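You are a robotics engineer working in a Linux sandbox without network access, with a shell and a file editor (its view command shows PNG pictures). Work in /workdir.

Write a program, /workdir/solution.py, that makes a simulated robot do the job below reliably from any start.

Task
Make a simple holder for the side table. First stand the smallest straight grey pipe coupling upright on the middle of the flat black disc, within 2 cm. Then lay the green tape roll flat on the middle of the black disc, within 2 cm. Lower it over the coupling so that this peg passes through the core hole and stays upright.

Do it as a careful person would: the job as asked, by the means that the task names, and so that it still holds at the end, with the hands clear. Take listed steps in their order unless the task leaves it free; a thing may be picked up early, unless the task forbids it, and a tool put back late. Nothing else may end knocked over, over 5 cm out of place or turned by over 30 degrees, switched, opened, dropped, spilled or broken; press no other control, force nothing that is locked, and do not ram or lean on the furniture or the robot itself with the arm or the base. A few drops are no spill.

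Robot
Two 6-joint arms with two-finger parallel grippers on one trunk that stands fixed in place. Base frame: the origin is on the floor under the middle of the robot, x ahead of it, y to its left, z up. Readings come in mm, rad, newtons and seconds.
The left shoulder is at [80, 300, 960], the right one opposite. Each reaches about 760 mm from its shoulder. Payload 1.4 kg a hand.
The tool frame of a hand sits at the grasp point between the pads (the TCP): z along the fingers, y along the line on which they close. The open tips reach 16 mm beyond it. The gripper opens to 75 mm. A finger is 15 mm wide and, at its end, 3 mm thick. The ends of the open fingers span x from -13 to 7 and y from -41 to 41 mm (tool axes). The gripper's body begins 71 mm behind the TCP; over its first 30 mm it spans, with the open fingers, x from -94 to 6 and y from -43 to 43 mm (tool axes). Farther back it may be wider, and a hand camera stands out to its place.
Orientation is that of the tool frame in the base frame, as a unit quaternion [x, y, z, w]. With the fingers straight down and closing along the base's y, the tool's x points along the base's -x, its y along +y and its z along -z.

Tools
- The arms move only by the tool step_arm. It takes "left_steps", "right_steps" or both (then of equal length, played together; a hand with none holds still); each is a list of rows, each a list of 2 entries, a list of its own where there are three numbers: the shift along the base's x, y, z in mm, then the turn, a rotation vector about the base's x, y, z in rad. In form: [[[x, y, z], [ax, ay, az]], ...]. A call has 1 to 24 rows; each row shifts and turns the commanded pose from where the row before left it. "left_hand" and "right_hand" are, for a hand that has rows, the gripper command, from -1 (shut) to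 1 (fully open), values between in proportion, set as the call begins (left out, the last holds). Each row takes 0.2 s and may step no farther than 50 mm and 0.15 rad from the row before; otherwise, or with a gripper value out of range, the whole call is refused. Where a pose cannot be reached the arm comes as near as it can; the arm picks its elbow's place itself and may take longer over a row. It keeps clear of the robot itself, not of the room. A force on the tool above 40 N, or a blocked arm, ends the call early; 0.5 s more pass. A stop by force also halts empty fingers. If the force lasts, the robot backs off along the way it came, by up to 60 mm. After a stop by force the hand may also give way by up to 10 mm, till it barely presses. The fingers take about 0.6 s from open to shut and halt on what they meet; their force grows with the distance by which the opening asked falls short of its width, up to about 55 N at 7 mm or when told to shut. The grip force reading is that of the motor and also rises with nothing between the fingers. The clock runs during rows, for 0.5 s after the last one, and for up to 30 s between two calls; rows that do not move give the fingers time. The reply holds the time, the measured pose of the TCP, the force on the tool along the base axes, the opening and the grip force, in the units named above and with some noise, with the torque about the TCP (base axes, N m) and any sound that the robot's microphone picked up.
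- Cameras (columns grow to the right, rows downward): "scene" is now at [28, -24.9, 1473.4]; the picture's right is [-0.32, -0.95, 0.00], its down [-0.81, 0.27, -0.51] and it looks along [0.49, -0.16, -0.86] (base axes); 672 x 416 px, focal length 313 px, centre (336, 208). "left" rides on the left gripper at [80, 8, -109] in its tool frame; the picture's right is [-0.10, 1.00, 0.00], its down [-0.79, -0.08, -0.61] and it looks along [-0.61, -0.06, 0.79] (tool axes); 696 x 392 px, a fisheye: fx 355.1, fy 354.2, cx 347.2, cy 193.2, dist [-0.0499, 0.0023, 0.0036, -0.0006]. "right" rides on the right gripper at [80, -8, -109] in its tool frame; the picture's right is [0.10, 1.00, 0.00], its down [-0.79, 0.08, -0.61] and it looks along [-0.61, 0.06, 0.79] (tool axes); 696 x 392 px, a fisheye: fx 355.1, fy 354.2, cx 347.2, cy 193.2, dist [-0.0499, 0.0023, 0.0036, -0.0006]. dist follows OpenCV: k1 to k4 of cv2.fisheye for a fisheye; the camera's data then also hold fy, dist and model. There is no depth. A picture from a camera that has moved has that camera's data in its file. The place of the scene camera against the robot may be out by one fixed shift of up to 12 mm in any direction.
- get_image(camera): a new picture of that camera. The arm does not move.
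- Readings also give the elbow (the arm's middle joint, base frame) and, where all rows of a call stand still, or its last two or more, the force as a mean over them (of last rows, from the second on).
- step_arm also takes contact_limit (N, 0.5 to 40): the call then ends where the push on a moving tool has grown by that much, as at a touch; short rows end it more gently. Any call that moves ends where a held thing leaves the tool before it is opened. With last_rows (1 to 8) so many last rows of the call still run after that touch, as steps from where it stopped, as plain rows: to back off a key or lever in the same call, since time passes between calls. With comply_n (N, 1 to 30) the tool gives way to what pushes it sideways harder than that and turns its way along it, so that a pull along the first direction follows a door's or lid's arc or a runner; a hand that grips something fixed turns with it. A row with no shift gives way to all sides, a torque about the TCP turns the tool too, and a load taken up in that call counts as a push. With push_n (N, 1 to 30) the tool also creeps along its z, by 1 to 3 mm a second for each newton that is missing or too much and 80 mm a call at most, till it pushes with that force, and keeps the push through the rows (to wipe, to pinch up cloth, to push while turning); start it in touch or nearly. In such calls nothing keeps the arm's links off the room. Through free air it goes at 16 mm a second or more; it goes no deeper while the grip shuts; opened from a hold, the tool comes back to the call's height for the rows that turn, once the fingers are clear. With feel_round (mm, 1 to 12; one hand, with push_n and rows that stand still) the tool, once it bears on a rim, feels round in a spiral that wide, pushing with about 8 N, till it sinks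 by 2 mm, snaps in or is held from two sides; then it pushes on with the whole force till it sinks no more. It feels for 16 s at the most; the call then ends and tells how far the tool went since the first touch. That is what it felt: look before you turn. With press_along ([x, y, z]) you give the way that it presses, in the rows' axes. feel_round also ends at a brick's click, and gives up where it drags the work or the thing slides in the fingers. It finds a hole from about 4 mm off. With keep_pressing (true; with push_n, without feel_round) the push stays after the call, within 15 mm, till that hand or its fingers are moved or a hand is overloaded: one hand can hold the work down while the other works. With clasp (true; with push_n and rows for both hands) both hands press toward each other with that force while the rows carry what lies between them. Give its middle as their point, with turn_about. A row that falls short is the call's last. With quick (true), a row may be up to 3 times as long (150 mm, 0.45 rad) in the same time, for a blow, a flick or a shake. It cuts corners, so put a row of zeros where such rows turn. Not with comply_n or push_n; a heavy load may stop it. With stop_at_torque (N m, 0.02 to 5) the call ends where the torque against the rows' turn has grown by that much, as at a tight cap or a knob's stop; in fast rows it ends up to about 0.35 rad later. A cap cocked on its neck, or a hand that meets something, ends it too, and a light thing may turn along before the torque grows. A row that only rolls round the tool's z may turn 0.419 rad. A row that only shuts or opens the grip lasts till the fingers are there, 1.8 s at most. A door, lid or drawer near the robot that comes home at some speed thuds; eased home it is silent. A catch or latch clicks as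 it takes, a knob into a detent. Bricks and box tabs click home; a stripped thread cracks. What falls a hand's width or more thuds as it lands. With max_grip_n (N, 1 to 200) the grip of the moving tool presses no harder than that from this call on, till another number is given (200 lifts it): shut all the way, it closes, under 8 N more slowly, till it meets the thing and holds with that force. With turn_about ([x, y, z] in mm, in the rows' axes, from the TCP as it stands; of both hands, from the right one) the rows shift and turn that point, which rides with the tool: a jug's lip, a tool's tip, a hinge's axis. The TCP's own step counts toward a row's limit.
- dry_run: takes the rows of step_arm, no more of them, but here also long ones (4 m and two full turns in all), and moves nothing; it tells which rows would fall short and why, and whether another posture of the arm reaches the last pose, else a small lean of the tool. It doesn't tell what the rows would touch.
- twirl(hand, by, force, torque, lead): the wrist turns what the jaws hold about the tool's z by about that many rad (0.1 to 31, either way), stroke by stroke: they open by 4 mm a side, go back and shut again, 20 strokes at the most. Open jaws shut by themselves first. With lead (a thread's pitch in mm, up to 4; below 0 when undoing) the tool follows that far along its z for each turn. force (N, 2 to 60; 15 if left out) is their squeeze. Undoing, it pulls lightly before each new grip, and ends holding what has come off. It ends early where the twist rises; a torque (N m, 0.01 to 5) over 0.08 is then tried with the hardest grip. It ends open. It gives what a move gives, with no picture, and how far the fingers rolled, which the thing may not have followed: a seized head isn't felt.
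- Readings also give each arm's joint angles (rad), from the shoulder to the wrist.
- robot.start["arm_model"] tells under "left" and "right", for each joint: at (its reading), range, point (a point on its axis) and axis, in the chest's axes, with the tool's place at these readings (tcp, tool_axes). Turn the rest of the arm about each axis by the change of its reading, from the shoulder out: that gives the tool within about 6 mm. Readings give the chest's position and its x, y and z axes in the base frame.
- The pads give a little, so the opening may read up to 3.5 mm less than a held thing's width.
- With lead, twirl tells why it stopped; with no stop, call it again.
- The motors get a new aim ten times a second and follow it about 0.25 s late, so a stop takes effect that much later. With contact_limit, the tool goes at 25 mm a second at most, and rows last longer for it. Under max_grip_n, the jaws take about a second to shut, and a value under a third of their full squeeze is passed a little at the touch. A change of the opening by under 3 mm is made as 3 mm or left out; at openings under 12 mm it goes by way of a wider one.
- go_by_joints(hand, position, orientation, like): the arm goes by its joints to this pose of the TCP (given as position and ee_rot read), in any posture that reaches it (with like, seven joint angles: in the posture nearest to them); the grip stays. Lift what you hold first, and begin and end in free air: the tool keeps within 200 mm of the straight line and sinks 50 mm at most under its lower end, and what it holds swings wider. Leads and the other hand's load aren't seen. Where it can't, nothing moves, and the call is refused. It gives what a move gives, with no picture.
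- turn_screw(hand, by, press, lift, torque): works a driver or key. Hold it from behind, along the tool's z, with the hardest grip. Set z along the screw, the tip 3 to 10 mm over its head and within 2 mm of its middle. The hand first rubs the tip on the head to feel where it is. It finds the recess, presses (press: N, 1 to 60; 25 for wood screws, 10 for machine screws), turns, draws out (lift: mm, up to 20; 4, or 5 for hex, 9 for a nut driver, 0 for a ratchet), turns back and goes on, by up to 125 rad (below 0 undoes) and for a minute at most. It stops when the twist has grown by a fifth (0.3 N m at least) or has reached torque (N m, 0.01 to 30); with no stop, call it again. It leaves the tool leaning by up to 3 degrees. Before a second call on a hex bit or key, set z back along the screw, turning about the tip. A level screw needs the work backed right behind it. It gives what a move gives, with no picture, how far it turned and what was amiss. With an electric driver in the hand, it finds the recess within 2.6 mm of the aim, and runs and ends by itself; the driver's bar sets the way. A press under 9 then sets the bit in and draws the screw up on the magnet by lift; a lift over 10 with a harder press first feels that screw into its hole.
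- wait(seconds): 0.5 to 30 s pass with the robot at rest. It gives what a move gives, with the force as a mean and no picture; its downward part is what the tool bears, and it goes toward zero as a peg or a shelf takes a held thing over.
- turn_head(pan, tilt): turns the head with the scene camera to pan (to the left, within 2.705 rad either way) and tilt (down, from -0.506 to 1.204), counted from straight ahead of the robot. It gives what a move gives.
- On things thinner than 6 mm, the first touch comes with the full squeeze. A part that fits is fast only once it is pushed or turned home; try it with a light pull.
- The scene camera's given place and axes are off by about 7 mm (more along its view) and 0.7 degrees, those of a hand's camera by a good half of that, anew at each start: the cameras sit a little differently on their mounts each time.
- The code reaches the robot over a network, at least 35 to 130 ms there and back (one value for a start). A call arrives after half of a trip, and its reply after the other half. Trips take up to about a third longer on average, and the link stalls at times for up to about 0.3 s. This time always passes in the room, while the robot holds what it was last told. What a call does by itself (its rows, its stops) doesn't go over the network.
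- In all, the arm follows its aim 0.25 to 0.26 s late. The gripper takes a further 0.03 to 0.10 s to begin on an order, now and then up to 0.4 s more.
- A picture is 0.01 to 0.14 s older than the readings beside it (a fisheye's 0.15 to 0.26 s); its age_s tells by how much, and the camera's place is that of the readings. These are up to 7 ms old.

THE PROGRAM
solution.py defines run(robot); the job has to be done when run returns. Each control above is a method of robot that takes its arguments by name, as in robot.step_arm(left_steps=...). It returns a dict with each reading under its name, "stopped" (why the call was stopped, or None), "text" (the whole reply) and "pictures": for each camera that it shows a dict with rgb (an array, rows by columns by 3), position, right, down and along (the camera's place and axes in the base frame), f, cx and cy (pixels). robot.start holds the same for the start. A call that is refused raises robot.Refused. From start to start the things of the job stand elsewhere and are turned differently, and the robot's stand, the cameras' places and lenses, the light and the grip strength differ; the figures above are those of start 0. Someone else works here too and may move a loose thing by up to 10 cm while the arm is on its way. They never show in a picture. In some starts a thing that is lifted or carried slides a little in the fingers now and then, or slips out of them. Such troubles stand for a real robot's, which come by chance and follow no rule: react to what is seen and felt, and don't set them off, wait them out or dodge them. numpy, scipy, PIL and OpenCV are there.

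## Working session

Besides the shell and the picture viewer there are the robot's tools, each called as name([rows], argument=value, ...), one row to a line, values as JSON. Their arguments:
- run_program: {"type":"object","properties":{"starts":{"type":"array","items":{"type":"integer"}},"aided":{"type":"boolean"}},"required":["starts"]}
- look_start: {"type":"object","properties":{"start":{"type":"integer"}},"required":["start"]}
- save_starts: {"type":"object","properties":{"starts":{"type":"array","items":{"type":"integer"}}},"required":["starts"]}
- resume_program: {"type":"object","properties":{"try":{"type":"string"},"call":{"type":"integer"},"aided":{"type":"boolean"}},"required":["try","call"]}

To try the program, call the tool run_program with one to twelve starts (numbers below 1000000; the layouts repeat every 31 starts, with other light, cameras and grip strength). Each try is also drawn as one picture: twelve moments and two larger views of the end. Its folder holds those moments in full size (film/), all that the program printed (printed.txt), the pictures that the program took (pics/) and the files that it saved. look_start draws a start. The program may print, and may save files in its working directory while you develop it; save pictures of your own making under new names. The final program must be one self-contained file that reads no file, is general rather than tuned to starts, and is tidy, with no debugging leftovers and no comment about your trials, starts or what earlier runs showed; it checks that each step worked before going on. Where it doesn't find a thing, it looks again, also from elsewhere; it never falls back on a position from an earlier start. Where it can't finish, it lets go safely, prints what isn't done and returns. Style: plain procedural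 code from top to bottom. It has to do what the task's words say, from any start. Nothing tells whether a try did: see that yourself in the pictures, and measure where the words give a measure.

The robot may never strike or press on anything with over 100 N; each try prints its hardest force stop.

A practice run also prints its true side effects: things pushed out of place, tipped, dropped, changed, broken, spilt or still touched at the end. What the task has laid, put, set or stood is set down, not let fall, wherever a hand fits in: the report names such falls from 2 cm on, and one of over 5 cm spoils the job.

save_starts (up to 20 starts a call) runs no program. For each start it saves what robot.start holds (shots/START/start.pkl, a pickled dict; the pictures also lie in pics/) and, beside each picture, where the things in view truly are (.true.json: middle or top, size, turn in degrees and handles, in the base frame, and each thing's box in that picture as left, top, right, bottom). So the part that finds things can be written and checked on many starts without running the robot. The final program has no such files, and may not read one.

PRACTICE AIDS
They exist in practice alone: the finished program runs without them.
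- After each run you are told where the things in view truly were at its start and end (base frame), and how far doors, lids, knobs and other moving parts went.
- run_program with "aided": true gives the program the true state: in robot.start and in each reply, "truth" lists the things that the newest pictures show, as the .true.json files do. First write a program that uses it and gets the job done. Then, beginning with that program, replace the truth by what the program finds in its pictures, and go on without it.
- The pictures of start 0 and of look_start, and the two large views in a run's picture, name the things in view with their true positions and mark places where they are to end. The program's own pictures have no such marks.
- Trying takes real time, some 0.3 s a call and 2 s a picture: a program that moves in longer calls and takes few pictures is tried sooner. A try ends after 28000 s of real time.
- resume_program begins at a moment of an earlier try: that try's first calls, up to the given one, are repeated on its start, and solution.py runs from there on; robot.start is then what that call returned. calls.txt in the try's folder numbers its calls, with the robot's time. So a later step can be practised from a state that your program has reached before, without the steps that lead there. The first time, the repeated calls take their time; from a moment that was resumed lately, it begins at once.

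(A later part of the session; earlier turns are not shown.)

```bash
cd /workdir/dev; ls; wc -l p*.py devlog.py; cat build.sh; cat p1_vision.py
```

```text
D.npy
V.npy
base.py
build.sh
bundle.py
crop.py
devlog.py
fb.py
fing.py
kin.py
mont.py
old1
old2
p1_vision.py
p2_scene.py
p3_arms.py
p4_plan.py
p5_task.py
raw.py
replay.py
show.py
t_col.py
t_d19.py
t_edges.py
t_fz.py
t_hold.py
t_lie.py
t_loose.py
t_orth.py
t_peg.py
t_rel.py
t_scene.py
t_sunk.py
t_sunk2.py
t_wide.py
t_wide2.py
vis.py
  335 p1_vision.py
   94 p2_scene.py
  196 p3_arms.py
  167 p4_plan.py
  388 p5_task.py
   60 devlog.py
 1240 total
#!/bin/sh
cd /workdir/dev
cat p1_vision.py p2_scene.py p3_arms.py p4_plan.py p5_task.py > /workdir/solution.py
[ "$1" = final ] || cat devlog.py >> /workdir/solution.py
python3 -c "exec(open('/workdir/solution.py').read())"; wc -l /workdir/solution.py
"""Stand the small pipe coupling (the peg) on the black disc, then lower the green roll over it.

The head camera gives a rough map of the table. All close work goes by the hand cameras: the
known outlines of the things are fitted to the pictures, which also tells how the hand really
leans and how a thing sits in the fingers. Lengths are in mm, angles in rad.
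"""
import cv2
import numpy as np
from scipy.ndimage import gaussian_filter1d, map_coordinates
from scipy.spatial.transform import Rotation

UP = np.array([0.0, 0.0, 1.0])
DEG = np.pi / 180

# The things.
RADIUS = {"peg": 13.6, "fallen peg": 24.0, "roll": 30.8, "disc": 78.8}
HEIGHT = {"peg": 39.2, "fallen peg": 28.0, "roll": 19.0, "disc": 8.2}
PEG_BORE, ROLL_CORE = 9.5, 20.4
DISC_BLACK, DISC_FACE = 74.6, 6.0
TABLE_GUESS = 860.0
TABLE_TINT = np.array([1.07, 1.0, 0.915])

# The hands, in the tool frame. A finger's corners count y from its inner face outward.
FINGER = np.array([[-48.5, 2.3, -31.0], [-18.4, 0.2, 1.2], [-5.3, 0.2, 16.2], [4.8, 0.3, 16.6],
                   [6.2, 2.5, 15.8], [6.2, 7.3, -11.8], [5.9, 24.2, -51.4], [6.0, 24.8, -62.0]])

# Picture layers: each is high on the thing whose outline is sought in it.
LIGHT, DARK, GREEN, NOT_GREEN, BLUE = range(5)
LEAST_EDGE = np.array([3.5, 3.5, 1.5, 1.5, 1.3])
PEG_LIGHT, ROLL_LIGHT = 1.6, 3.0


class Setback(Exception):
    """A step did not work out, so the table has to be looked over afresh."""


# ---------------------------------------------------------------- geometry

def unit(vector):
    return vector / (np.linalg.norm(vector, axis=-1, keepdims=True) + 1e-12)


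def rotation(vector):
    return Rotation.from_rotvec(vector).as_matrix()


def turn_onto(a, b):
    """The shortest rotation vector that takes direction a to direction b."""
    return unit(np.cross(a, b)) * np.arctan2(np.linalg.norm(np.cross(a, b)), a @ b)


def flat(heading):
    return np.array([np.cos(heading), np.sin(heading), 0.0])


def apart(a, b):
    """Horizontal distance."""
    return np.hypot(a[0] - b[0], a[1] - b[1])


def grid(*spans):
    """All points of a grid given as (from, to, step) for each axis."""
    ticks = [np.arange(low, high + 1e-6, step) for low, high, step in spans]
    return np.stack(np.meshgrid(*ticks, indexing="ij"), -1).reshape(-1, len(spans))


def new_thing(kind, foot, heading=0.0):
    """A thing is placed by the middle of its underside and its axes. A fallen peg lies along its x."""
    return {"kind": kind, "foot": np.array(foot, float), "axes": rotation(heading * UP)}


def middle(thing):
    return thing["foot"] + thing["axes"][:, 2] * HEIGHT[thing["kind"]] / 2


def moved(thing, turn=np.eye(3), pivot=np.zeros(3), shift=np.zeros(3)):
    return dict(thing, foot=pivot + turn @ (thing["foot"] - pivot) + shift, axes=turn @ thing["axes"])


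def as_peg(fallen, eye):
    """A fallen peg described as a peg, with the end that is nearer to the eye as its top."""
    way = np.sign((eye - fallen["foot"]) @ fallen["axes"][:, 0]) or 1
    axes = fallen["axes"] @ rotation([0, way * 90 * DEG, 0])
    return {"kind": "peg", "foot": middle(fallen) - axes[:, 2] * HEIGHT["peg"] / 2, "axes": axes}


# ---------------------------------------------------------------- cameras

def camera_axes(picture):
    axes = np.array([picture["right"], picture["down"], picture["along"]], float).T
    return Rotation.from_matrix(axes).as_matrix()


def project(view, points):
    """Pixels at which points appear."""
    lens = view["lens"]
    x, y, z = np.moveaxis((points - view["place"]) @ view["axes"], -1, 0)
    if "dist" in lens:
        off = np.hypot(x, y) + 1e-9
        angle = np.arctan2(off, z)
        scale = angle * np.polyval([*lens["dist"][::-1], 1], np.minimum(angle, 1.5) ** 2) / off
    else:
        scale = 1 / np.maximum(z, 1e-3)
    return np.stack([lens["f"] * scale * x + lens["cx"],
                     lens.get("fy", lens["f"]) * scale * y + lens["cy"]], -1)


def new_view(picture, place, axes):
    hidden = np.ones(picture["rgb"].shape[:2], np.uint8)
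    hidden[4:-4, 4:-4] = 0
    return {"lens": picture, "place": np.array(place, float), "axes": axes, "hidden": hidden}


def colours_at(view, points):
    pixels = project(view, points)
    return np.stack([map_coordinates(plane, [pixels[..., 1], pixels[..., 0]], np.float32, order=1)
                     for plane in np.moveaxis(view["lens"]["rgb"], -1, 0)], -1)


def add_layers(view, cast):
    """Takes the colour cast out of the picture and splits it into the layers."""
    red, green, blue = np.moveaxis(view["lens"]["rgb"] * np.float32(cast.mean() / cast), -1, 0)
    light, greenness = (red + green + blue) / 3, green - (red + blue) / 2
    view["layers"], view["slopes"] = np.stack([light, -light, greenness, -greenness, blue - red]), {}
    view["blueness"] = cv2.GaussianBlur(blue - red, (0, 0), 1.5) / cv2.GaussianBlur(light + 4, (0, 0), 1.5)


def hide(view, points):
    """Marks what lies behind a convex body as out of sight."""
    hull = cv2.convexHull(np.clip(project(view, points), -3000, 3000).astype(np.int32))
    cv2.fillConvexPoly(view["hidden"], hull, 1)
    cv2.polylines(view["hidden"], [hull], True, 1, 5)


def pixel_index(view, pixels):
    rows, columns = view["hidden"].shape
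    return (np.clip(pixels[..., 1] + 0.5, 0, rows - 1).astype(int),
            np.clip(pixels[..., 0] + 0.5, 0, columns - 1).astype(int))


# ---------------------------------------------------------------- outlines

def arc(radius, height, angles, layer):
    """Points of a circle with their tangents, outward directions and layer."""
    out = np.stack([np.cos(angles), np.sin(angles), 0 * angles], 1)
    return radius * out + height * UP, np.cross(UP, out), out, np.full(len(angles), layer)


def line(start, end, count, out, layer):
    points = start + np.outer((np.arange(count) + 0.5) / count * 0.86 + 0.07, end - start)
    return points, np.tile(unit(end - start), (count, 1)), np.tile(out, (count, 1)), np.full(count, layer)


def hull(thing):
    circle = arc(RADIUS[thing["kind"]], 0, np.arange(24) * 15 * DEG, 0)[0]
    return thing["foot"] + np.vstack([circle, circle + HEIGHT[thing["kind"]] * UP]) @ thing["axes"].T


def finger_corners(side, opening):
    return (FINGER + [0, opening / 2, 0]) * [1, side, 1]


def finger_outline(opening):
    parts = []
    for side in (1, -1):
        corners = finger_corners(side, opening)
        outs = [[0, -side, 0]] * 3 + [[1, 0, 1]] + [[0, side, 0]] * 3
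        parts += [line(a, b, count, out, DARK)
                  for a, b, count, out in zip(corners, corners[1:], (8, 8, 4, 2, 10, 10, 3), outs)]
    return parts


def round_outline(kind, eye, sunk):
    """The edges of the disc, peg or roll that show from the eye, in the thing's own frame.

    Of a peg that is sunk in the roll, only the top shows, against the roll.
    """
    radius, height = RADIUS[kind], HEIGHT[kind]
    facing = np.arctan2(eye[1], eye[0])
    half = np.arccos(min(0.99, radius / (np.hypot(eye[0], eye[1]) + 1e-9)))
    spread = np.linspace(-0.9, 0.9, {"peg": 16, "roll": 24, "disc": 36}[kind])
    near, far = facing + half * spread, facing + np.pi + (np.pi - half) * spread
    if kind == "disc":
        return [arc(radius, height, far, LIGHT), arc(radius, 0, near[::2], LIGHT),
                arc(DISC_BLACK, height, near, DARK), arc(DISC_BLACK, DISC_FACE, far, DARK)]
    circle, sides = np.arange(48) * 7.5 * DEG, (flat(facing - half), flat(facing + half))
    if sunk:
        return [arc(PEG_BORE, height, circle[::2], DARK)] + [
            line(radius * out + (HEIGHT["roll"] + 5) * UP, radius * out + height * UP, 8, out, BLUE) for out in sides]
    if kind == "peg" and np.hypot(eye[0], eye[1]) < 1.5 * radius:
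        return [arc(radius, height, circle, BLUE), arc(PEG_BORE, height, circle[::3], DARK)]
    layer = BLUE if kind == "peg" else GREEN
    parts = []
    for level, out in ((0, -UP), (height, UP)):
        steep = (eye - level * UP) @ out > (0.1 * np.linalg.norm(eye) if kind == "roll" else 0)
        points, tangents, outs, layers = arc(radius, level, far if steep else near, layer)
        parts.append((points, tangents, outs + out, layers))
    for out in sides:
        for low, high in ((0, 0.42), (0.58, 1)) if kind == "peg" else ((0, 1),):
            parts.append(line(radius * out + low * height * UP, radius * out + high * height * UP, 10, out, layer))
    if eye[2] - height > 0.2 * np.linalg.norm(eye):
        hole, layer = (PEG_BORE, DARK) if kind == "peg" else (ROLL_CORE, NOT_GREEN)
        parts.append(arc(hole, height, circle[::3], layer))
    return parts


def outline(view, thing):
    """A thing's outline: points, their outward normals in the picture, and layers."""
    if thing["kind"] == "fallen peg":
        thing = as_peg(thing, view["place"])
    foot, axes = thing["foot"], thing["axes"]
    if thing["kind"] == "fingers":
        parts = finger_outline(thing["opening"])
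    else:
        parts = round_outline(thing["kind"], (view["place"] - foot) @ axes, thing.get("sunk"))
    points, tangents, outs, layers = (np.concatenate(column) for column in zip(*parts))
    points = foot + points @ axes.T
    pixels = project(view, points)
    normals = unit(project(view, points + 0.01 * tangents @ axes.T) - pixels)[:, ::-1] * [1, -1]
    outward = project(view, points + 0.01 * outs @ axes.T) - pixels
    return points, normals * np.sign((normals * outward).sum(1, keepdims=True)), layers


def edge_strength(layers, fall, light_fall):
    """Edges in units of the least that counts. Peg and roll may be lighter or darker than what is behind."""
    strength = fall / LEAST_EDGE[layers]
    light = np.where(layers == BLUE, 1 / PEG_LIGHT, ((layers == GREEN) & (strength > 0.5)) / ROLL_LIGHT)
    return np.where(light > 0, np.hypot(np.maximum(strength, 0), light * light_fall), strength)


def blue_share(view, thing):
    """How much of what shows of a peg is bluish, and bluer than what is around it."""
    if "peg" not in thing["kind"] or "sunk" in thing:
        return 1.0
    points, _, layers = outline(view, thing)
    spokes = points[layers == BLUE] - middle(thing)
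    inside, around = (pixel_index(view, project(view, middle(thing) + scale * spokes)) for scale in (0.75, 1.4))
    bluish = view["blueness"][inside] > max(np.median(view["blueness"][around]), 0) + 0.02
    in_sight = view["hidden"][inside] == 0
    return (bluish & in_sight).sum() / max(in_sight.sum(), 1)


def ranked(view, thing, shifts, blur):
    """The given shifts of a thing, first those at which its outline lies best on edges."""
    points, normals, layers = (column[::2] for column in outline(view, thing))
    if blur not in view["slopes"]:
        smooth = np.stack([cv2.GaussianBlur(layer, (0, 0), blur) for layer in view["layers"]])
        view["slopes"][blur] = np.gradient(smooth * blur, axis=(1, 2))
    down, across = view["slopes"][blur]
    scores = []
    for some in np.array_split(shifts, len(shifts) // 3000 + 1):
        rows, columns = pixel_index(view, project(view, points + some[:, None]))
        falls = [-across[layer, rows, columns] * normals[:, 0] - down[layer, rows, columns] * normals[:, 1]
                 for layer in (layers, LIGHT)]
        scores.append((np.tanh(edge_strength(layers, *falls) / 4) * (1 - view["hidden"][rows, columns])).mean(1))
    return shifts[np.argsort(-np.concatenate(scores))]


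def find_edges(view, thing, reach):
    """Looks for edges within reach of the outline.

    Gives the points where one was found, how their pixels go along the normal as they move,
    how far off the edges are, and how many points were in sight.
    """
    points, normals, layers = outline(view, thing)
    pixels = project(view, points)
    in_sight = view["hidden"][pixel_index(view, pixels)] == 0
    steps = np.arange(-reach - 3, reach + 3.01, 0.25)
    beside = normals[:, ::-1] * [1, -1]
    spots = (pixels[:, None, None] + steps[None, :, None, None] * normals[:, None, None]
             + np.array([-1, 0, 1])[None, None, :, None] * beside[:, None, None])
    falls = []
    for layer in (layers[:, None, None], LIGHT):
        index = [np.broadcast_to(layer, spots.shape[:3]), spots[..., 1], spots[..., 0]]
        profile = map_coordinates(view["layers"], index, order=1, mode="nearest").mean(2)
        falls.append(-4 * gaussian_filter1d(profile, 3.0, axis=1, order=1)[:, 11:-11])
    fall = edge_strength(layers[:, None], *falls)
    peak = np.clip(fall.argmax(1), 1, fall.shape[1] - 2)
    before, top, after = (fall[np.arange(len(peak)), peak + k] for k in (-1, 0, 1))
    offsets = steps[11 + peak] + 0.125 * (before - after) / np.minimum(before - 2 * top + after, -1e-6)
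    found = in_sight & (top > 1) & (top >= before) & (top >= after)
    slopes = np.stack([((project(view, points + 0.01 * axis) - pixels) * normals).sum(1) * 100
                       for axis in np.eye(3)], 1)
    return points[found], slopes[found], offsets[found], in_sight.sum()


def fit(view, thing, pivot, tilt, height, sideways=30.0, yaw=0.5, reaches=(8, 6, 4, 3, 2, 2)):
    """Shifts a thing, and turns it about the pivot, until its outline lies on the picture's edges.

    tilt, height, sideways and yaw say how far off its given place may be. It comes back
    with "hits", the number of outline points that lie on an edge, and "share", their share.
    """
    prior = 1 / np.array([tilt, tilt, yaw, sideways, sideways, height]) ** 2
    total = np.zeros(6)
    for reach in reaches:
        points, slopes, offsets, _ = find_edges(view, thing, reach)
        slopes, change = np.hstack([np.cross(points - pivot, slopes), slopes]), np.zeros(6)
        for scale in (reach, reach / 2, reach / 4, reach / 5):
            weighted = slopes.T / (1 + ((offsets - slopes @ change) / scale) ** 2)
            change = np.linalg.solve(weighted @ slopes + np.diag(prior), weighted @ offsets - prior * total)
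        total += change
        thing = moved(thing, rotation(change[:3]), pivot, change[3:])
    _, _, offsets, in_sight = find_edges(view, thing, 2)
    hits = (abs(offsets) < 0.9).sum() * blue_share(view, thing)
    return dict(thing, hits=hits, share=hits / max(in_sight, 1))


def best_fit(view, thing, spread, rise, tilt, yaw):
    """Fits a thing from its given place and the likeliest others within spread (sideways) and rise."""
    sight = middle(thing) - view["place"]
    pitch, across = np.linalg.norm(sight) / 100, unit(np.cross(sight, UP))
    frame = np.array([across, unit(np.cross(across, sight)), unit(sight)])
    upward, onward = abs(frame[1:]) @ [spread, spread, rise]
    shifts = grid((-spread, spread, pitch), (-upward, upward, pitch), (-onward, onward, 3 * pitch)) @ frame
    shifts = shifts[(np.hypot(*shifts[:, :2].T) <= spread) & (abs(shifts[:, 2]) <= rise + 1.5 * pitch)]
    shifts[:, 2] = np.clip(shifts[:, 2], -rise, rise)
    shifts, guesses = ranked(view, thing, shifts, blur=2.5), [thing]
    while len(shifts) and len(guesses) < 5:
        guesses.append(moved(thing, shift=shifts[0]))
        shifts = shifts[np.linalg.norm((shifts - shifts[0]) @ frame.T * [1, 1, 0.4], axis=1) > 2 * pitch]
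    for _ in range(2):
        guesses = [fit(view, guess, middle(guess), tilt, max(rise, 0.5), yaw=yaw) for guess in guesses]
        for guess in guesses:
            if apart(guess["foot"], thing["foot"]) > spread + 15 or abs((guess["foot"] - thing["foot"])[2]) > rise + 8:
                guess.update(hits=0, share=0)
        guesses = sorted(guesses, key=lambda guess: -guess["hits"])[:2]
    return guesses[0]


def seek(view, thing, spread, rise, tilt=1 * DEG, yaw=1 * DEG, least=0.5):
    """Gives the thing where the view shows it, or None."""
    thing = best_fit(view, thing, spread, rise, tilt, yaw)
    return thing if thing["share"] > least and thing["hits"] >= 16 else None
```

```bash
cd /workdir/dev; cat p2_scene.py p3_arms.py
```

```text
# ---------------------------------------------------------------- the head camera

MAP_X, MAP_Y, MAP_STEP = (350, 950), (-700, 700), 4.0
HEAD_POSES = ((0.0, 0.95), (0.3, 0.85), (-0.3, 0.85))


def map_points(height):
    points = grid((*MAP_X, MAP_STEP), (*MAP_Y, MAP_STEP), (height, height, 1))
    return points.reshape(-1, int((MAP_Y[1] - MAP_Y[0]) / MAP_STEP) + 1, 3)


def tint(colours):
    """Blueness and greenness, whatever the brightness."""
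    red, green, blue = np.moveaxis(np.log(cv2.GaussianBlur(colours, (0, 0), 0.8) + 4), -1, 0)
    return np.stack([blue - red, green - (red + blue) / 2], -1)


def blobs(mask):
    count, labels = cv2.connectedComponents(mask.astype(np.uint8))
    return [labels == i for i in range(1, count)]


def grown(mask, distance):
    return cv2.distanceTransform((~mask).astype(np.uint8), cv2.DIST_L2, 5) * MAP_STEP <= distance


def without_specks(mask, cells):
    return cv2.morphologyEx(mask.astype(np.uint8), cv2.MORPH_OPEN, np.ones((cells, cells))) > 0


def read_scene(picture):
    """Maps the table from a picture of the head camera; gives None if the disc isn't in it.

    The map holds the disc, the peg and roll where they were found, the table's front "edge",
    and as "clutter" the outlines of all else, in rows of x, y, radius and height.
    """
    view = new_view(picture, picture["position"], camera_axes(picture))
    wood = np.median(colours_at(view, grid((560, 800, 10), (-400, 300, 10), (TABLE_GUESS, TABLE_GUESS, 1))), 0)
    add_layers(view, wood / TABLE_TINT)
    disc = new_thing("disc", [650, 0, TABLE_GUESS])
    disc["foot"] += ranked(view, disc, grid((-200, 220, 4), (-480, 480, 4), (0, 0, 1)), blur=1.0)[0]
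    disc = fit(view, disc, disc["foot"], tilt=0.1 * DEG, height=8, reaches=(3, 3, 2, 2, 2))
    if disc["share"] < 0.4 or disc["hits"] < 40:
        return None
    top = disc["foot"][2]
    table = {"disc": new_thing("disc", disc["foot"])}

    points = map_points(top)
    wood_tint = tint(np.float32([[wood]]))[0, 0]
    bare = without_specks((abs(tint(colours_at(view, points)) - wood_tint) < [0.09, 0.06]).all(-1), 5)
    table["edge"] = points[np.argmax(bare.mean(1) > 0.3), 0, 0] + 20
    on_table = points[..., 0] > table["edge"]
    on_disc = np.linalg.norm(points - disc["foot"], axis=-1) < RADIUS["disc"] + 12

    # The roll is a green patch and the peg a bluish one, each with free table around it.
    for kind, level, area in (("roll", 5.0, 2700), ("peg", 16.0, 900)):
        blueness, greenness = np.moveaxis(tint(colours_at(view, map_points(top + level))) - wood_tint, -1, 0)
        mask = greenness > 0.25 if kind == "roll" else (blueness > np.where(on_disc, 0.31, 0.24)) & (greenness < 0.1)
        best = 0.3
        for blob in blobs(mask & on_table):
            size = blob.sum() * MAP_STEP ** 2 / area
            if 0.2 < size < 3:
                around = grown(blob, 36) & ~grown(blob, 16) & on_table
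                score = (bare | on_disc)[around].mean() * min(size, 1 / size) ** 0.5
                if score > best:
                    best, table[kind] = score, new_thing(kind, points[blob].mean(0))

    for kind in table.keys() & RADIUS.keys():
        hide(view, hull(table[kind]))
    known = grown(view["hidden"][pixel_index(view, project(view, points))] > 0, 10)
    table["clutter"] = np.zeros((0, 4))
    for blob in blobs(without_specks(~bare & on_table & ~known, 4)):
        rim = points[blob & grown(~blob, MAP_STEP)][::3]
        height = 120 if blob.sum() * MAP_STEP ** 2 > 100 ** 2 else 25
        table["clutter"] = np.vstack([table["clutter"], rim * [1, 1, 0] @ np.eye(3, 4) + [0, 0, 2, height]])
    return table


def survey(robot, first):
    """Maps the table, turning the head on to its other poses while something is missing."""
    best = None
    for turn in range(first, first + len(HEAD_POSES)):
        pan, tilt = HEAD_POSES[turn % len(HEAD_POSES)]
        robot.turn_head(pan=pan, tilt=tilt)
        table = read_scene(robot.get_image(camera="scene")["pictures"]["scene"])
        if table and (best is None or len(table) > len(best)):
            best = table
        if best and "roll" in best and ("peg" in best or apart(best["roll"]["foot"], best["disc"]["foot"]) < 40):
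            break
    if best is None:
        raise Setback("the black disc isn't in sight")
    return best


# ---------------------------------------------------------------- the arms

SHOULDER, SHOULDER_OFFSET = np.array([60.0, 300.0, 960.0]), 20.0
WRIST, WRIST_LINK, FULL_STRETCH = np.array([-44.0, 0.0, -166.4]), 74.0, 516.0
TCP, GRIP_POINT = np.zeros(3), np.array([3.0, 0.0, 9.0])
FULL_OPENING = 75.0


def tool_axes(heading, tilt):
    """Fingers that point along the heading, tilted up from straight down, and close level."""
    angles = np.stack(np.broadcast_arrays(heading, -tilt), -1)
    return Rotation.from_euler("ZY", angles).as_matrix() * [-1, 1, -1]


def turn_between(axes, wanted):
    return Rotation.from_matrix(wanted @ axes.T).as_rotvec()


def bearing(hand, point):
    return np.arctan2(point[1] - hand["shoulder"][1], point[0] - hand["shoulder"][0])


def slack(hand, position, axes):
    """How much farther the arm could stretch than it has to for this pose."""
    axes = axes @ hand["lean"].T
    wrist = position + axes @ WRIST - hand["shoulder"]
    out, fingers = unit(wrist * [1, 1, 0]), axes[..., 2]
    link = unit(out * (fingers * out).sum(-1, keepdims=True) + fingers * UP)
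    return FULL_STRETCH - np.linalg.norm(wrist - WRIST_LINK * link - SHOULDER_OFFSET * out, axis=-1)


def take_readings(hand, reply):
    side = hand["side"]
    hand["at"] = np.array(reply[side + "_position"], float)
    hand["axes"] = Rotation.from_quat(reply[side + "_ee_rot"]).as_matrix() @ hand["lean"]
    hand["opening"], hand["borne"] = reply[side + "_grip_width"], reply[side + "_contact_force"][2]


def place_of(hand, spot):
    """Where a spot, given in the tool frame, now is."""
    return hand["at"] + hand["axes"] @ spot


def backward(axes):
    return -unit(axes[:, 2] * [1, 1, 0])


def step(hand, shift=np.zeros(3), turn=np.zeros(3), rest=1, **options):
    """Moves a hand in one call."""
    count = int(np.clip(np.ceil(max(np.linalg.norm(shift) / 25, np.linalg.norm(turn) / 0.1)), 1, 22))
    rows = [[(shift / count).tolist(), (turn / count).tolist()]] * count + [[[0, 0, 0], [0, 0, 0]]] * rest
    try:
        reply = hand["robot"].step_arm(**{hand["side"] + "_steps": rows}, **options)
    except hand["robot"].Refused as refusal:
        raise Setback(f"a move of the {hand['side']} hand was refused: {refusal}")
    take_readings(hand, reply)
    if reply["stopped"]:
        raise Setback(f"the {hand['side']} hand was stopped: {reply['stopped']}")


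def set_opening(hand, opening, **options):
    step(hand, rest=5, **{hand["side"] + "_hand": 2 * opening / FULL_OPENING - 1}, **options)


def way_to(hand, spot, target, axes):
    """The shift and turn that take a spot of the hand to the target.

    Where the arm is too short for that, the fingers are raised toward the level.
    """
    across = unit(np.cross(axes[:, 2], UP))
    for extra in np.arange(0, 12.1, 0.5):
        raised = rotation(extra * DEG * across) @ axes
        if slack(hand, target - raised @ spot, raised) > max(14 - 3 * extra, 5):
            break
    else:
        raise Setback(f"the {hand['side']} hand can't reach far enough")
    turn = turn_between(hand["axes"], raised)
    if np.linalg.norm(turn) < 1.5 * DEG and slack(hand, target - hand["axes"] @ spot, hand["axes"]) > 4:
        return target - place_of(hand, spot), np.zeros(3)
    return target - raised @ spot - hand["at"], turn


def move_to(hand, spot, target, axes, near=5.0):
    """The soft joints stop short, so the move is repeated until the readings agree."""
    for attempt in range(5):
        shift, turn = way_to(hand, spot, target, axes)
        if np.linalg.norm(shift) < near and np.linalg.norm(turn) < 2.5 * DEG:
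            return
        if attempt >= 3 and np.linalg.norm(shift) > 25:
            raise Setback(f"the {hand['side']} hand doesn't get to its place")
        step(hand, shift if attempt < 2 else 0.7 * shift, turn)


def line_up(hand, spot, target):
    """Brings a spot of the hand straight over the target, and up to it if it has sunk below."""
    for _ in range(6):
        miss = target - place_of(hand, spot)
        if apart(miss, TCP) < 1:
            return
        step(hand, 0.7 * np.array([*miss[:2], max(miss[2], 0)]))


def lower(hand, spot, target):
    """Lowers a spot of the hand to just over the target in small steps, or until the hand is borne.

    push is how far the command has run ahead of the hand; the joints' friction takes up some of it.
    """
    push, miss = 0.0, target - place_of(hand, spot)
    while miss[2] < -2.5 and push < (5 if hand["borne"] > 5 else 10 if miss[2] > -5 else 24):
        steer = 0.6 if push < 7 and miss[2] < -5 else 0
        step(hand, np.array([*np.clip(steer * miss[:2], -2, 2), -3]), rest=0)
        before, miss = miss, target - place_of(hand, spot)
        sunk = miss[2] - before[2]
        push = max(push + 3 - sunk - 0.5 * max(sunk, 0), 0)
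    if push > 11:
        step(hand, (push - 8) * UP)


# ---------------------------------------------------------------- the hand cameras

def new_hand(robot, side):
    """A hand's state. Its "lean" turns the read tool axes into the true ones, "top" is the
    table's height by its readings, and its camera's "mount" and its "load" are in the tool frame.
    "blind" lists the places and tool axes at which its camera lost sight of a thing.
    """
    hand = {"robot": robot, "side": side, "shoulder": SHOULDER * [1, 1 if side == "left" else -1, 1],
            "lean": np.eye(3), "top": TABLE_GUESS, "levelled": False, "mount": None, "fingers_seen": 0,
            "load": None, "blind": []}
    take_readings(hand, robot.start)
    return hand


def take_picture(hand):
    """A picture of the hand's camera, taken again if the arm crept meanwhile."""
    for _ in range(3):
        before = hand["at"]
        picture = hand["robot"].get_image(camera=hand["side"])["pictures"][hand["side"]]
        take_readings(hand, hand["robot"].wait(seconds=0.5))
        if np.linalg.norm(hand["at"] - before) < 0.8:
            break
    return picture


def measure_mount(hand, picture):
    """Finds from the open fingers where the camera really sits, and its colour cast."""
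    read_axes = hand["axes"] @ hand["lean"].T
    view = new_view(picture, (picture["position"] - hand["at"]) @ read_axes, read_axes.T @ camera_axes(picture))
    add_layers(view, np.ones(3))
    fingers = dict(new_thing("fingers", TCP), opening=hand["opening"])
    fingers["foot"] += ranked(view, fingers, grid(*[(-13.5, 13.5, 1.5)] * 3), blur=2.5)[0]
    fingers = fit(view, fingers, view["place"], tilt=0.1 * DEG, height=2, sideways=2, yaw=0.1 * DEG)
    if fingers["hits"] > max(hand["fingers_seen"], 30):
        hand["fingers_seen"] = fingers["hits"]
        hand["mount"] = (view["place"] - fingers["foot"]) @ fingers["axes"], fingers["axes"].T @ view["axes"]
        faces = grid((-10, 0, 1), (-1, 1, 2), (-30, -10, 1)) * [1, hand["opening"] / 2 + 2, 1]
        hand["cast"] = colours_at(view, fingers["foot"] + faces).mean(0)
    if hand["mount"] is None:
        raise Setback(f"the {hand['side']} camera doesn't show the fingers")


def from_tool(hand, thing):
    return moved(thing, hand["axes"], shift=hand["at"])


def to_tool(hand, thing):
    return moved(moved(thing, shift=-hand["at"]), hand["axes"].T)


def look(hand, picture=None):
    """A view from the hand. It also measures anew how the load sits in the fingers."""
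    place, axes = hand["mount"]
    view = new_view(picture or take_picture(hand), hand["at"] + hand["axes"] @ place, hand["axes"] @ axes)
    add_layers(view, hand["cast"])
    if hand["load"]:
        load = seek(view, from_tool(hand, hand["load"]), 14, 14, tilt=6 * DEG, least=0.45)
        if load is None:
            raise Setback(f"the {hand['load']['kind']} isn't seen in the fingers")
        hand["load"] = to_tool(hand, load)
        hide(view, hull(load))
    for side in (1, -1):
        hide(view, hand["at"] + finger_corners(side, hand["opening"]) @ hand["axes"].T)
    return view


def find_disc(hand, view, disc, spread, rise, tilt, least=0.4):
    """Finds the disc. As it lies level, it also tells how the hand really leans."""
    found = seek(view, new_thing("disc", disc["foot"]), spread, rise, tilt, least=least)
    if found is None:
        return None
    righting = rotation(turn_onto(found["axes"][:, 2], UP))
    hand["lean"] = Rotation.from_matrix(hand["lean"] @ hand["axes"].T @ righting @ hand["axes"]).as_matrix()
    hand["axes"] = righting @ hand["axes"]
    view["place"], view["axes"] = hand["at"] + righting @ (view["place"] - hand["at"]), righting @ view["axes"]
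    return moved(found, righting, hand["at"])
```

```bash
cd /workdir/dev; cat p4_plan.py
```

```text
# ---------------------------------------------------------------- planning

TILTS, SWINGS = np.arange(26, 63, 2) * DEG, np.arange(-40, 41, 10) * DEG
RIGHTING_TILT, RIGHTING_SWINGS = 54 * DEG, np.array([-108, 108]) * DEG
OPEN_FOR = {"peg": 52.0, "fallen peg": 62.0, "roll": FULL_OPENING}
CAMERA_BALL = [80.0, 0.0, -111.0, 14.0]
LINE_OF_SIGHT = [[57.0, 0.0, -70.0, 0.0], [35.0, 0.0, -30.0, 0.0]]
WAY_ROUND = 5.0
NO_PLAN = {"cost": np.inf}


def grip_height(kind, tilt):
    """A hand held nearly level grips higher up, to keep its camera off the table."""
    return np.interp(tilt, [48 * DEG, 56 * DEG], {"peg": [25, 27], "fallen peg": [15, 16], "roll": [12, 15.5]}[kind])


def hand_balls(opening):
    """Balls in the tool frame (x, y, z, radius) that cover a hand."""
    half = opening / 2
    finger = [[0, half + 1, 10, 7], [-6, half + 4, -12, 12], [-8, half + 12, -50, 14],
              [-25, 30, -90, 32], [-75, 25, -90, 26]]
    return np.vstack([finger, np.array(finger) * [1, -1, 1, 1], [[*WRIST, 40]], [CAMERA_BALL]])


def is_on_disc(table, thing):
    return thing is not table["disc"] and apart(thing["foot"], table["disc"]["foot"]) < DISC_BLACK


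def foot_for(hand, table, thing):
    """Where a thing's foot is by this hand's readings."""
    return np.array([*thing["foot"][:2], hand["top"] + DISC_FACE * is_on_disc(table, thing)])


def obstacles(table, but):
    """All but the named things, as upright cylinders in rows of x, y, radius and height."""
    things = [table[name] for name in ("disc", "peg", "roll") if name in table and name not in but]
    known = [[*thing["foot"][:2], RADIUS[thing["kind"]], HEIGHT[thing["kind"]] + DISC_FACE * is_on_disc(table, thing)]
             for thing in things]
    return np.vstack([table["clutter"], *known, [0, 0, 0, 0]])


def room(hand, things, at, axes, balls):
    """For each pose of the hand, the least gap between its balls and the obstacles."""
    centres = at[:, None] + np.einsum("nij,bj->nbi", axes, balls[:, :3])
    things = things[np.argsort(np.hypot(*(things[:, :2] - at.mean(0)[:2]).T) - things[:, 2])[:150]]
    beside = np.linalg.norm(centres[:, :, None, :2] - things[:, :2], axis=-1) - things[:, 2]
    above = centres[:, :, None, 2] - hand["top"] - things[:, 3]
    return (np.maximum(beside, 1.5 * above - 0.5 * balls[:, 3:]) - balls[:, 3:]).min((1, 2))


def stances(hand, table, kind, foot, lift, tilts=TILTS, swings=SWINGS):
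    """For each tilt, the cost of the best way to hold a thing at foot, and the tool axes for it.

    A swing is a heading counted from the bearing. The hand has to reach lift higher as well.
    """
    all_tilts, all_swings = (values.ravel() for values in np.meshgrid(tilts, swings, indexing="ij"))
    axes = tool_axes(bearing(hand, foot) + all_swings, all_tilts)
    at = foot + np.outer(grip_height(kind, all_tilts), UP) - axes @ GRIP_POINT
    spare = slack(hand, at + lift * UP, axes)
    but = [kind.split()[-1]]
    but += ["disc"] * int(apart(foot, table["disc"]["foot"]) < RADIUS["disc"]) + ["peg"] * int(lift > HEIGHT["peg"])
    gap = room(hand, obstacles(table, but), at, axes, np.vstack([hand_balls(OPEN_FOR[kind]), LINE_OF_SIGHT]))
    camera = at + axes @ CAMERA_BALL[:3]
    camera_gap = np.maximum(camera[:, 2] - hand["top"], (table["edge"] - camera[:, 0]) / 2) - CAMERA_BALL[3]
    costs = ((all_swings / (20 * DEG)).clip(-2.5, 2.5) ** 2 + (np.maximum(35 - spare, 0) / 14) ** 2
             + (np.maximum(25 - gap, 0) / 8) ** 2 + (np.maximum(8 - camera_gap, 0) / 4) ** 2)
    for place, blind_axes in hand["blind"]:
        costs += 8 * (apart(place, foot) < 20) * (axes[:, :, 2] @ blind_axes[:, 2] > np.cos(12 * DEG))
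    costs[(spare < (7 if lift < HEIGHT["peg"] else -12)) | (np.cos(all_swings) < -0.35)] = np.inf
    best = costs.reshape(len(tilts), -1).argmin(1) + len(swings) * np.arange(len(tilts))
    return costs[best], axes[best]


def cheapest(plans):
    return min(plans, key=lambda plan: plan["cost"], default=NO_PLAN)


def join(hand, job, tilts, pick, place, goal, extra=0.0):
    """The cheapest plan from the stances for picking a thing and for placing it at the goal."""
    costs = pick[0] + place[0] + ((tilts - 38 * DEG) / (15 * DEG)) ** 2 + extra
    i = costs.argmin()
    return {"hand": hand, "job": job, "cost": costs[i], "tilt": tilts[i], "goal": goal,
            "pick_axes": pick[1][i], "place_axes": place[1][i]}


def plan_to_disc(hands, table, thing):
    """The best plan for taking the peg or the roll to its place on the disc.

    The hand keeps its tilt all the way, so that the thing stays upright. On a far disc the peg
    is stood a little short of the middle, toward the hand that will bring the roll.
    """
    kind, plans = thing["kind"], []
    for hand in hands:
        if kind == "roll":
            job, goal, lift = "thread", foot_for(hand, table, table["peg"]), HEIGHT["peg"] + 12
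        else:
            centre = foot_for(hand, table, table["disc"]) + DISC_FACE * UP
            shoulder = min((other["shoulder"] for other in hands), key=lambda point: apart(point, centre))
            short = np.interp(apart(shoulder, centre), [665, 712], [0, 12])
            job, goal, lift = "stand", centre + short * unit((shoulder - centre) * [1, 1, 0]), 12
        pick = stances(hand, table, kind, foot_for(hand, table, thing), 0)
        plans.append(join(hand, job, TILTS, pick, stances(hand, table, kind, goal, lift), goal))
    return cheapest(plans)


def free_spots(table, name, depths):
    """Places at the given depths from the table's front edge that have room all round."""
    things = obstacles(table, [name])
    spots = grid(depths, (-350, 350, 50), (0, 0, 1)) + [table["edge"], 0, 0]
    gaps = (np.linalg.norm(spots[:, None, :2] - things[:, :2], axis=-1) - things[:, 2]).min(1)
    return spots[gaps > RADIUS[name] + 30]


def plan_to_table(hands, table, kind, onward):
    """The best plan for moving a thing to a free spot; with onward, to one that suits the way on."""
    picks = [stances(hand, table, kind, foot_for(hand, table, table[kind]), 0) for hand in hands]
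    plans = []
    for spot in free_spots(table, kind, (55, 135, 40)):
        extra = plan_to_disc(hands, table, new_thing(kind, spot))["cost"] if onward else 0
        for hand, pick in zip(hands, picks):
            goal = spot + hand["top"] * UP
            plans.append(join(hand, "shift", TILTS, pick, stances(hand, table, kind, goal, 12), goal, extra))
    return cheapest(plans)


def plan_righting(hands, table):
    """The best plan for a fallen peg.

    Gripped across from one end, it comes upright when the hand tilts back by a quarter turn,
    which the arm can do only sideways and close by. Otherwise it is first laid to suit that grip.
    """
    peg, kind, tilts, plans = table["peg"], "fallen peg", np.array([RIGHTING_TILT]), []
    along = np.arctan2(peg["axes"][1, 0], peg["axes"][0, 0])
    for hand in hands:
        foot, stands = foot_for(hand, table, peg), []
        for goal in free_spots(table, "peg", (35, 75, 20)) + hand["top"] * UP:
            cost, axes = stances(hand, table, "peg", goal, 20, tilts - 90 * DEG, RIGHTING_SWINGS)
            stands.append((cost + (table["edge"] + 75 - goal[0]) / 20, axes, goal))
        ahead = min([stand[0][0] for stand in stands] + [50]) + 2 * WAY_ROUND
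        for quarter in range(4):
            swing = (along + quarter * 90 * DEG - bearing(hand, foot) + np.pi) % (2 * np.pi) - np.pi
            pick = stances(hand, table, kind, foot, 0, swings=[swing])
            for goal in free_spots(table, "peg", (75, 115, 40)) + hand["top"] * UP:
                place = stances(hand, table, kind, goal, 12, swings=np.array([-65, 65] if quarter % 2 else [0]) * DEG)
                plans.append(join(hand, "shift", TILTS, pick, place, goal, ahead + apart(goal, foot) / 200))
            if quarter % 2 == 0:
                pick = stances(hand, table, kind, foot, 0, tilts, [swing])
                plans += [join(hand, "right", tilts, pick, stand, stand[2]) for stand in stands]
    return cheapest(plans)


def choose_plan(hands, table, name, aside):
    """Takes a thing aside or to the disc; to the disc by way of a free spot where that is much easier."""
    if table[name]["kind"] == "fallen peg":
        plan = plan_righting(hands, table)
    elif aside:
        plan = plan_to_table(hands, table, name, onward=False)
    else:
        plan = plan_to_disc(hands, table, table[name])
        if plan["cost"] > 2 * WAY_ROUND:
            other = plan_to_table(hands, table, name, onward=True)
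            plan = other if other["cost"] + WAY_ROUND < plan["cost"] else plan
    if not np.isfinite(plan["cost"]):
        raise Setback(f"no hand can move the {name} as needed")
    return plan
```

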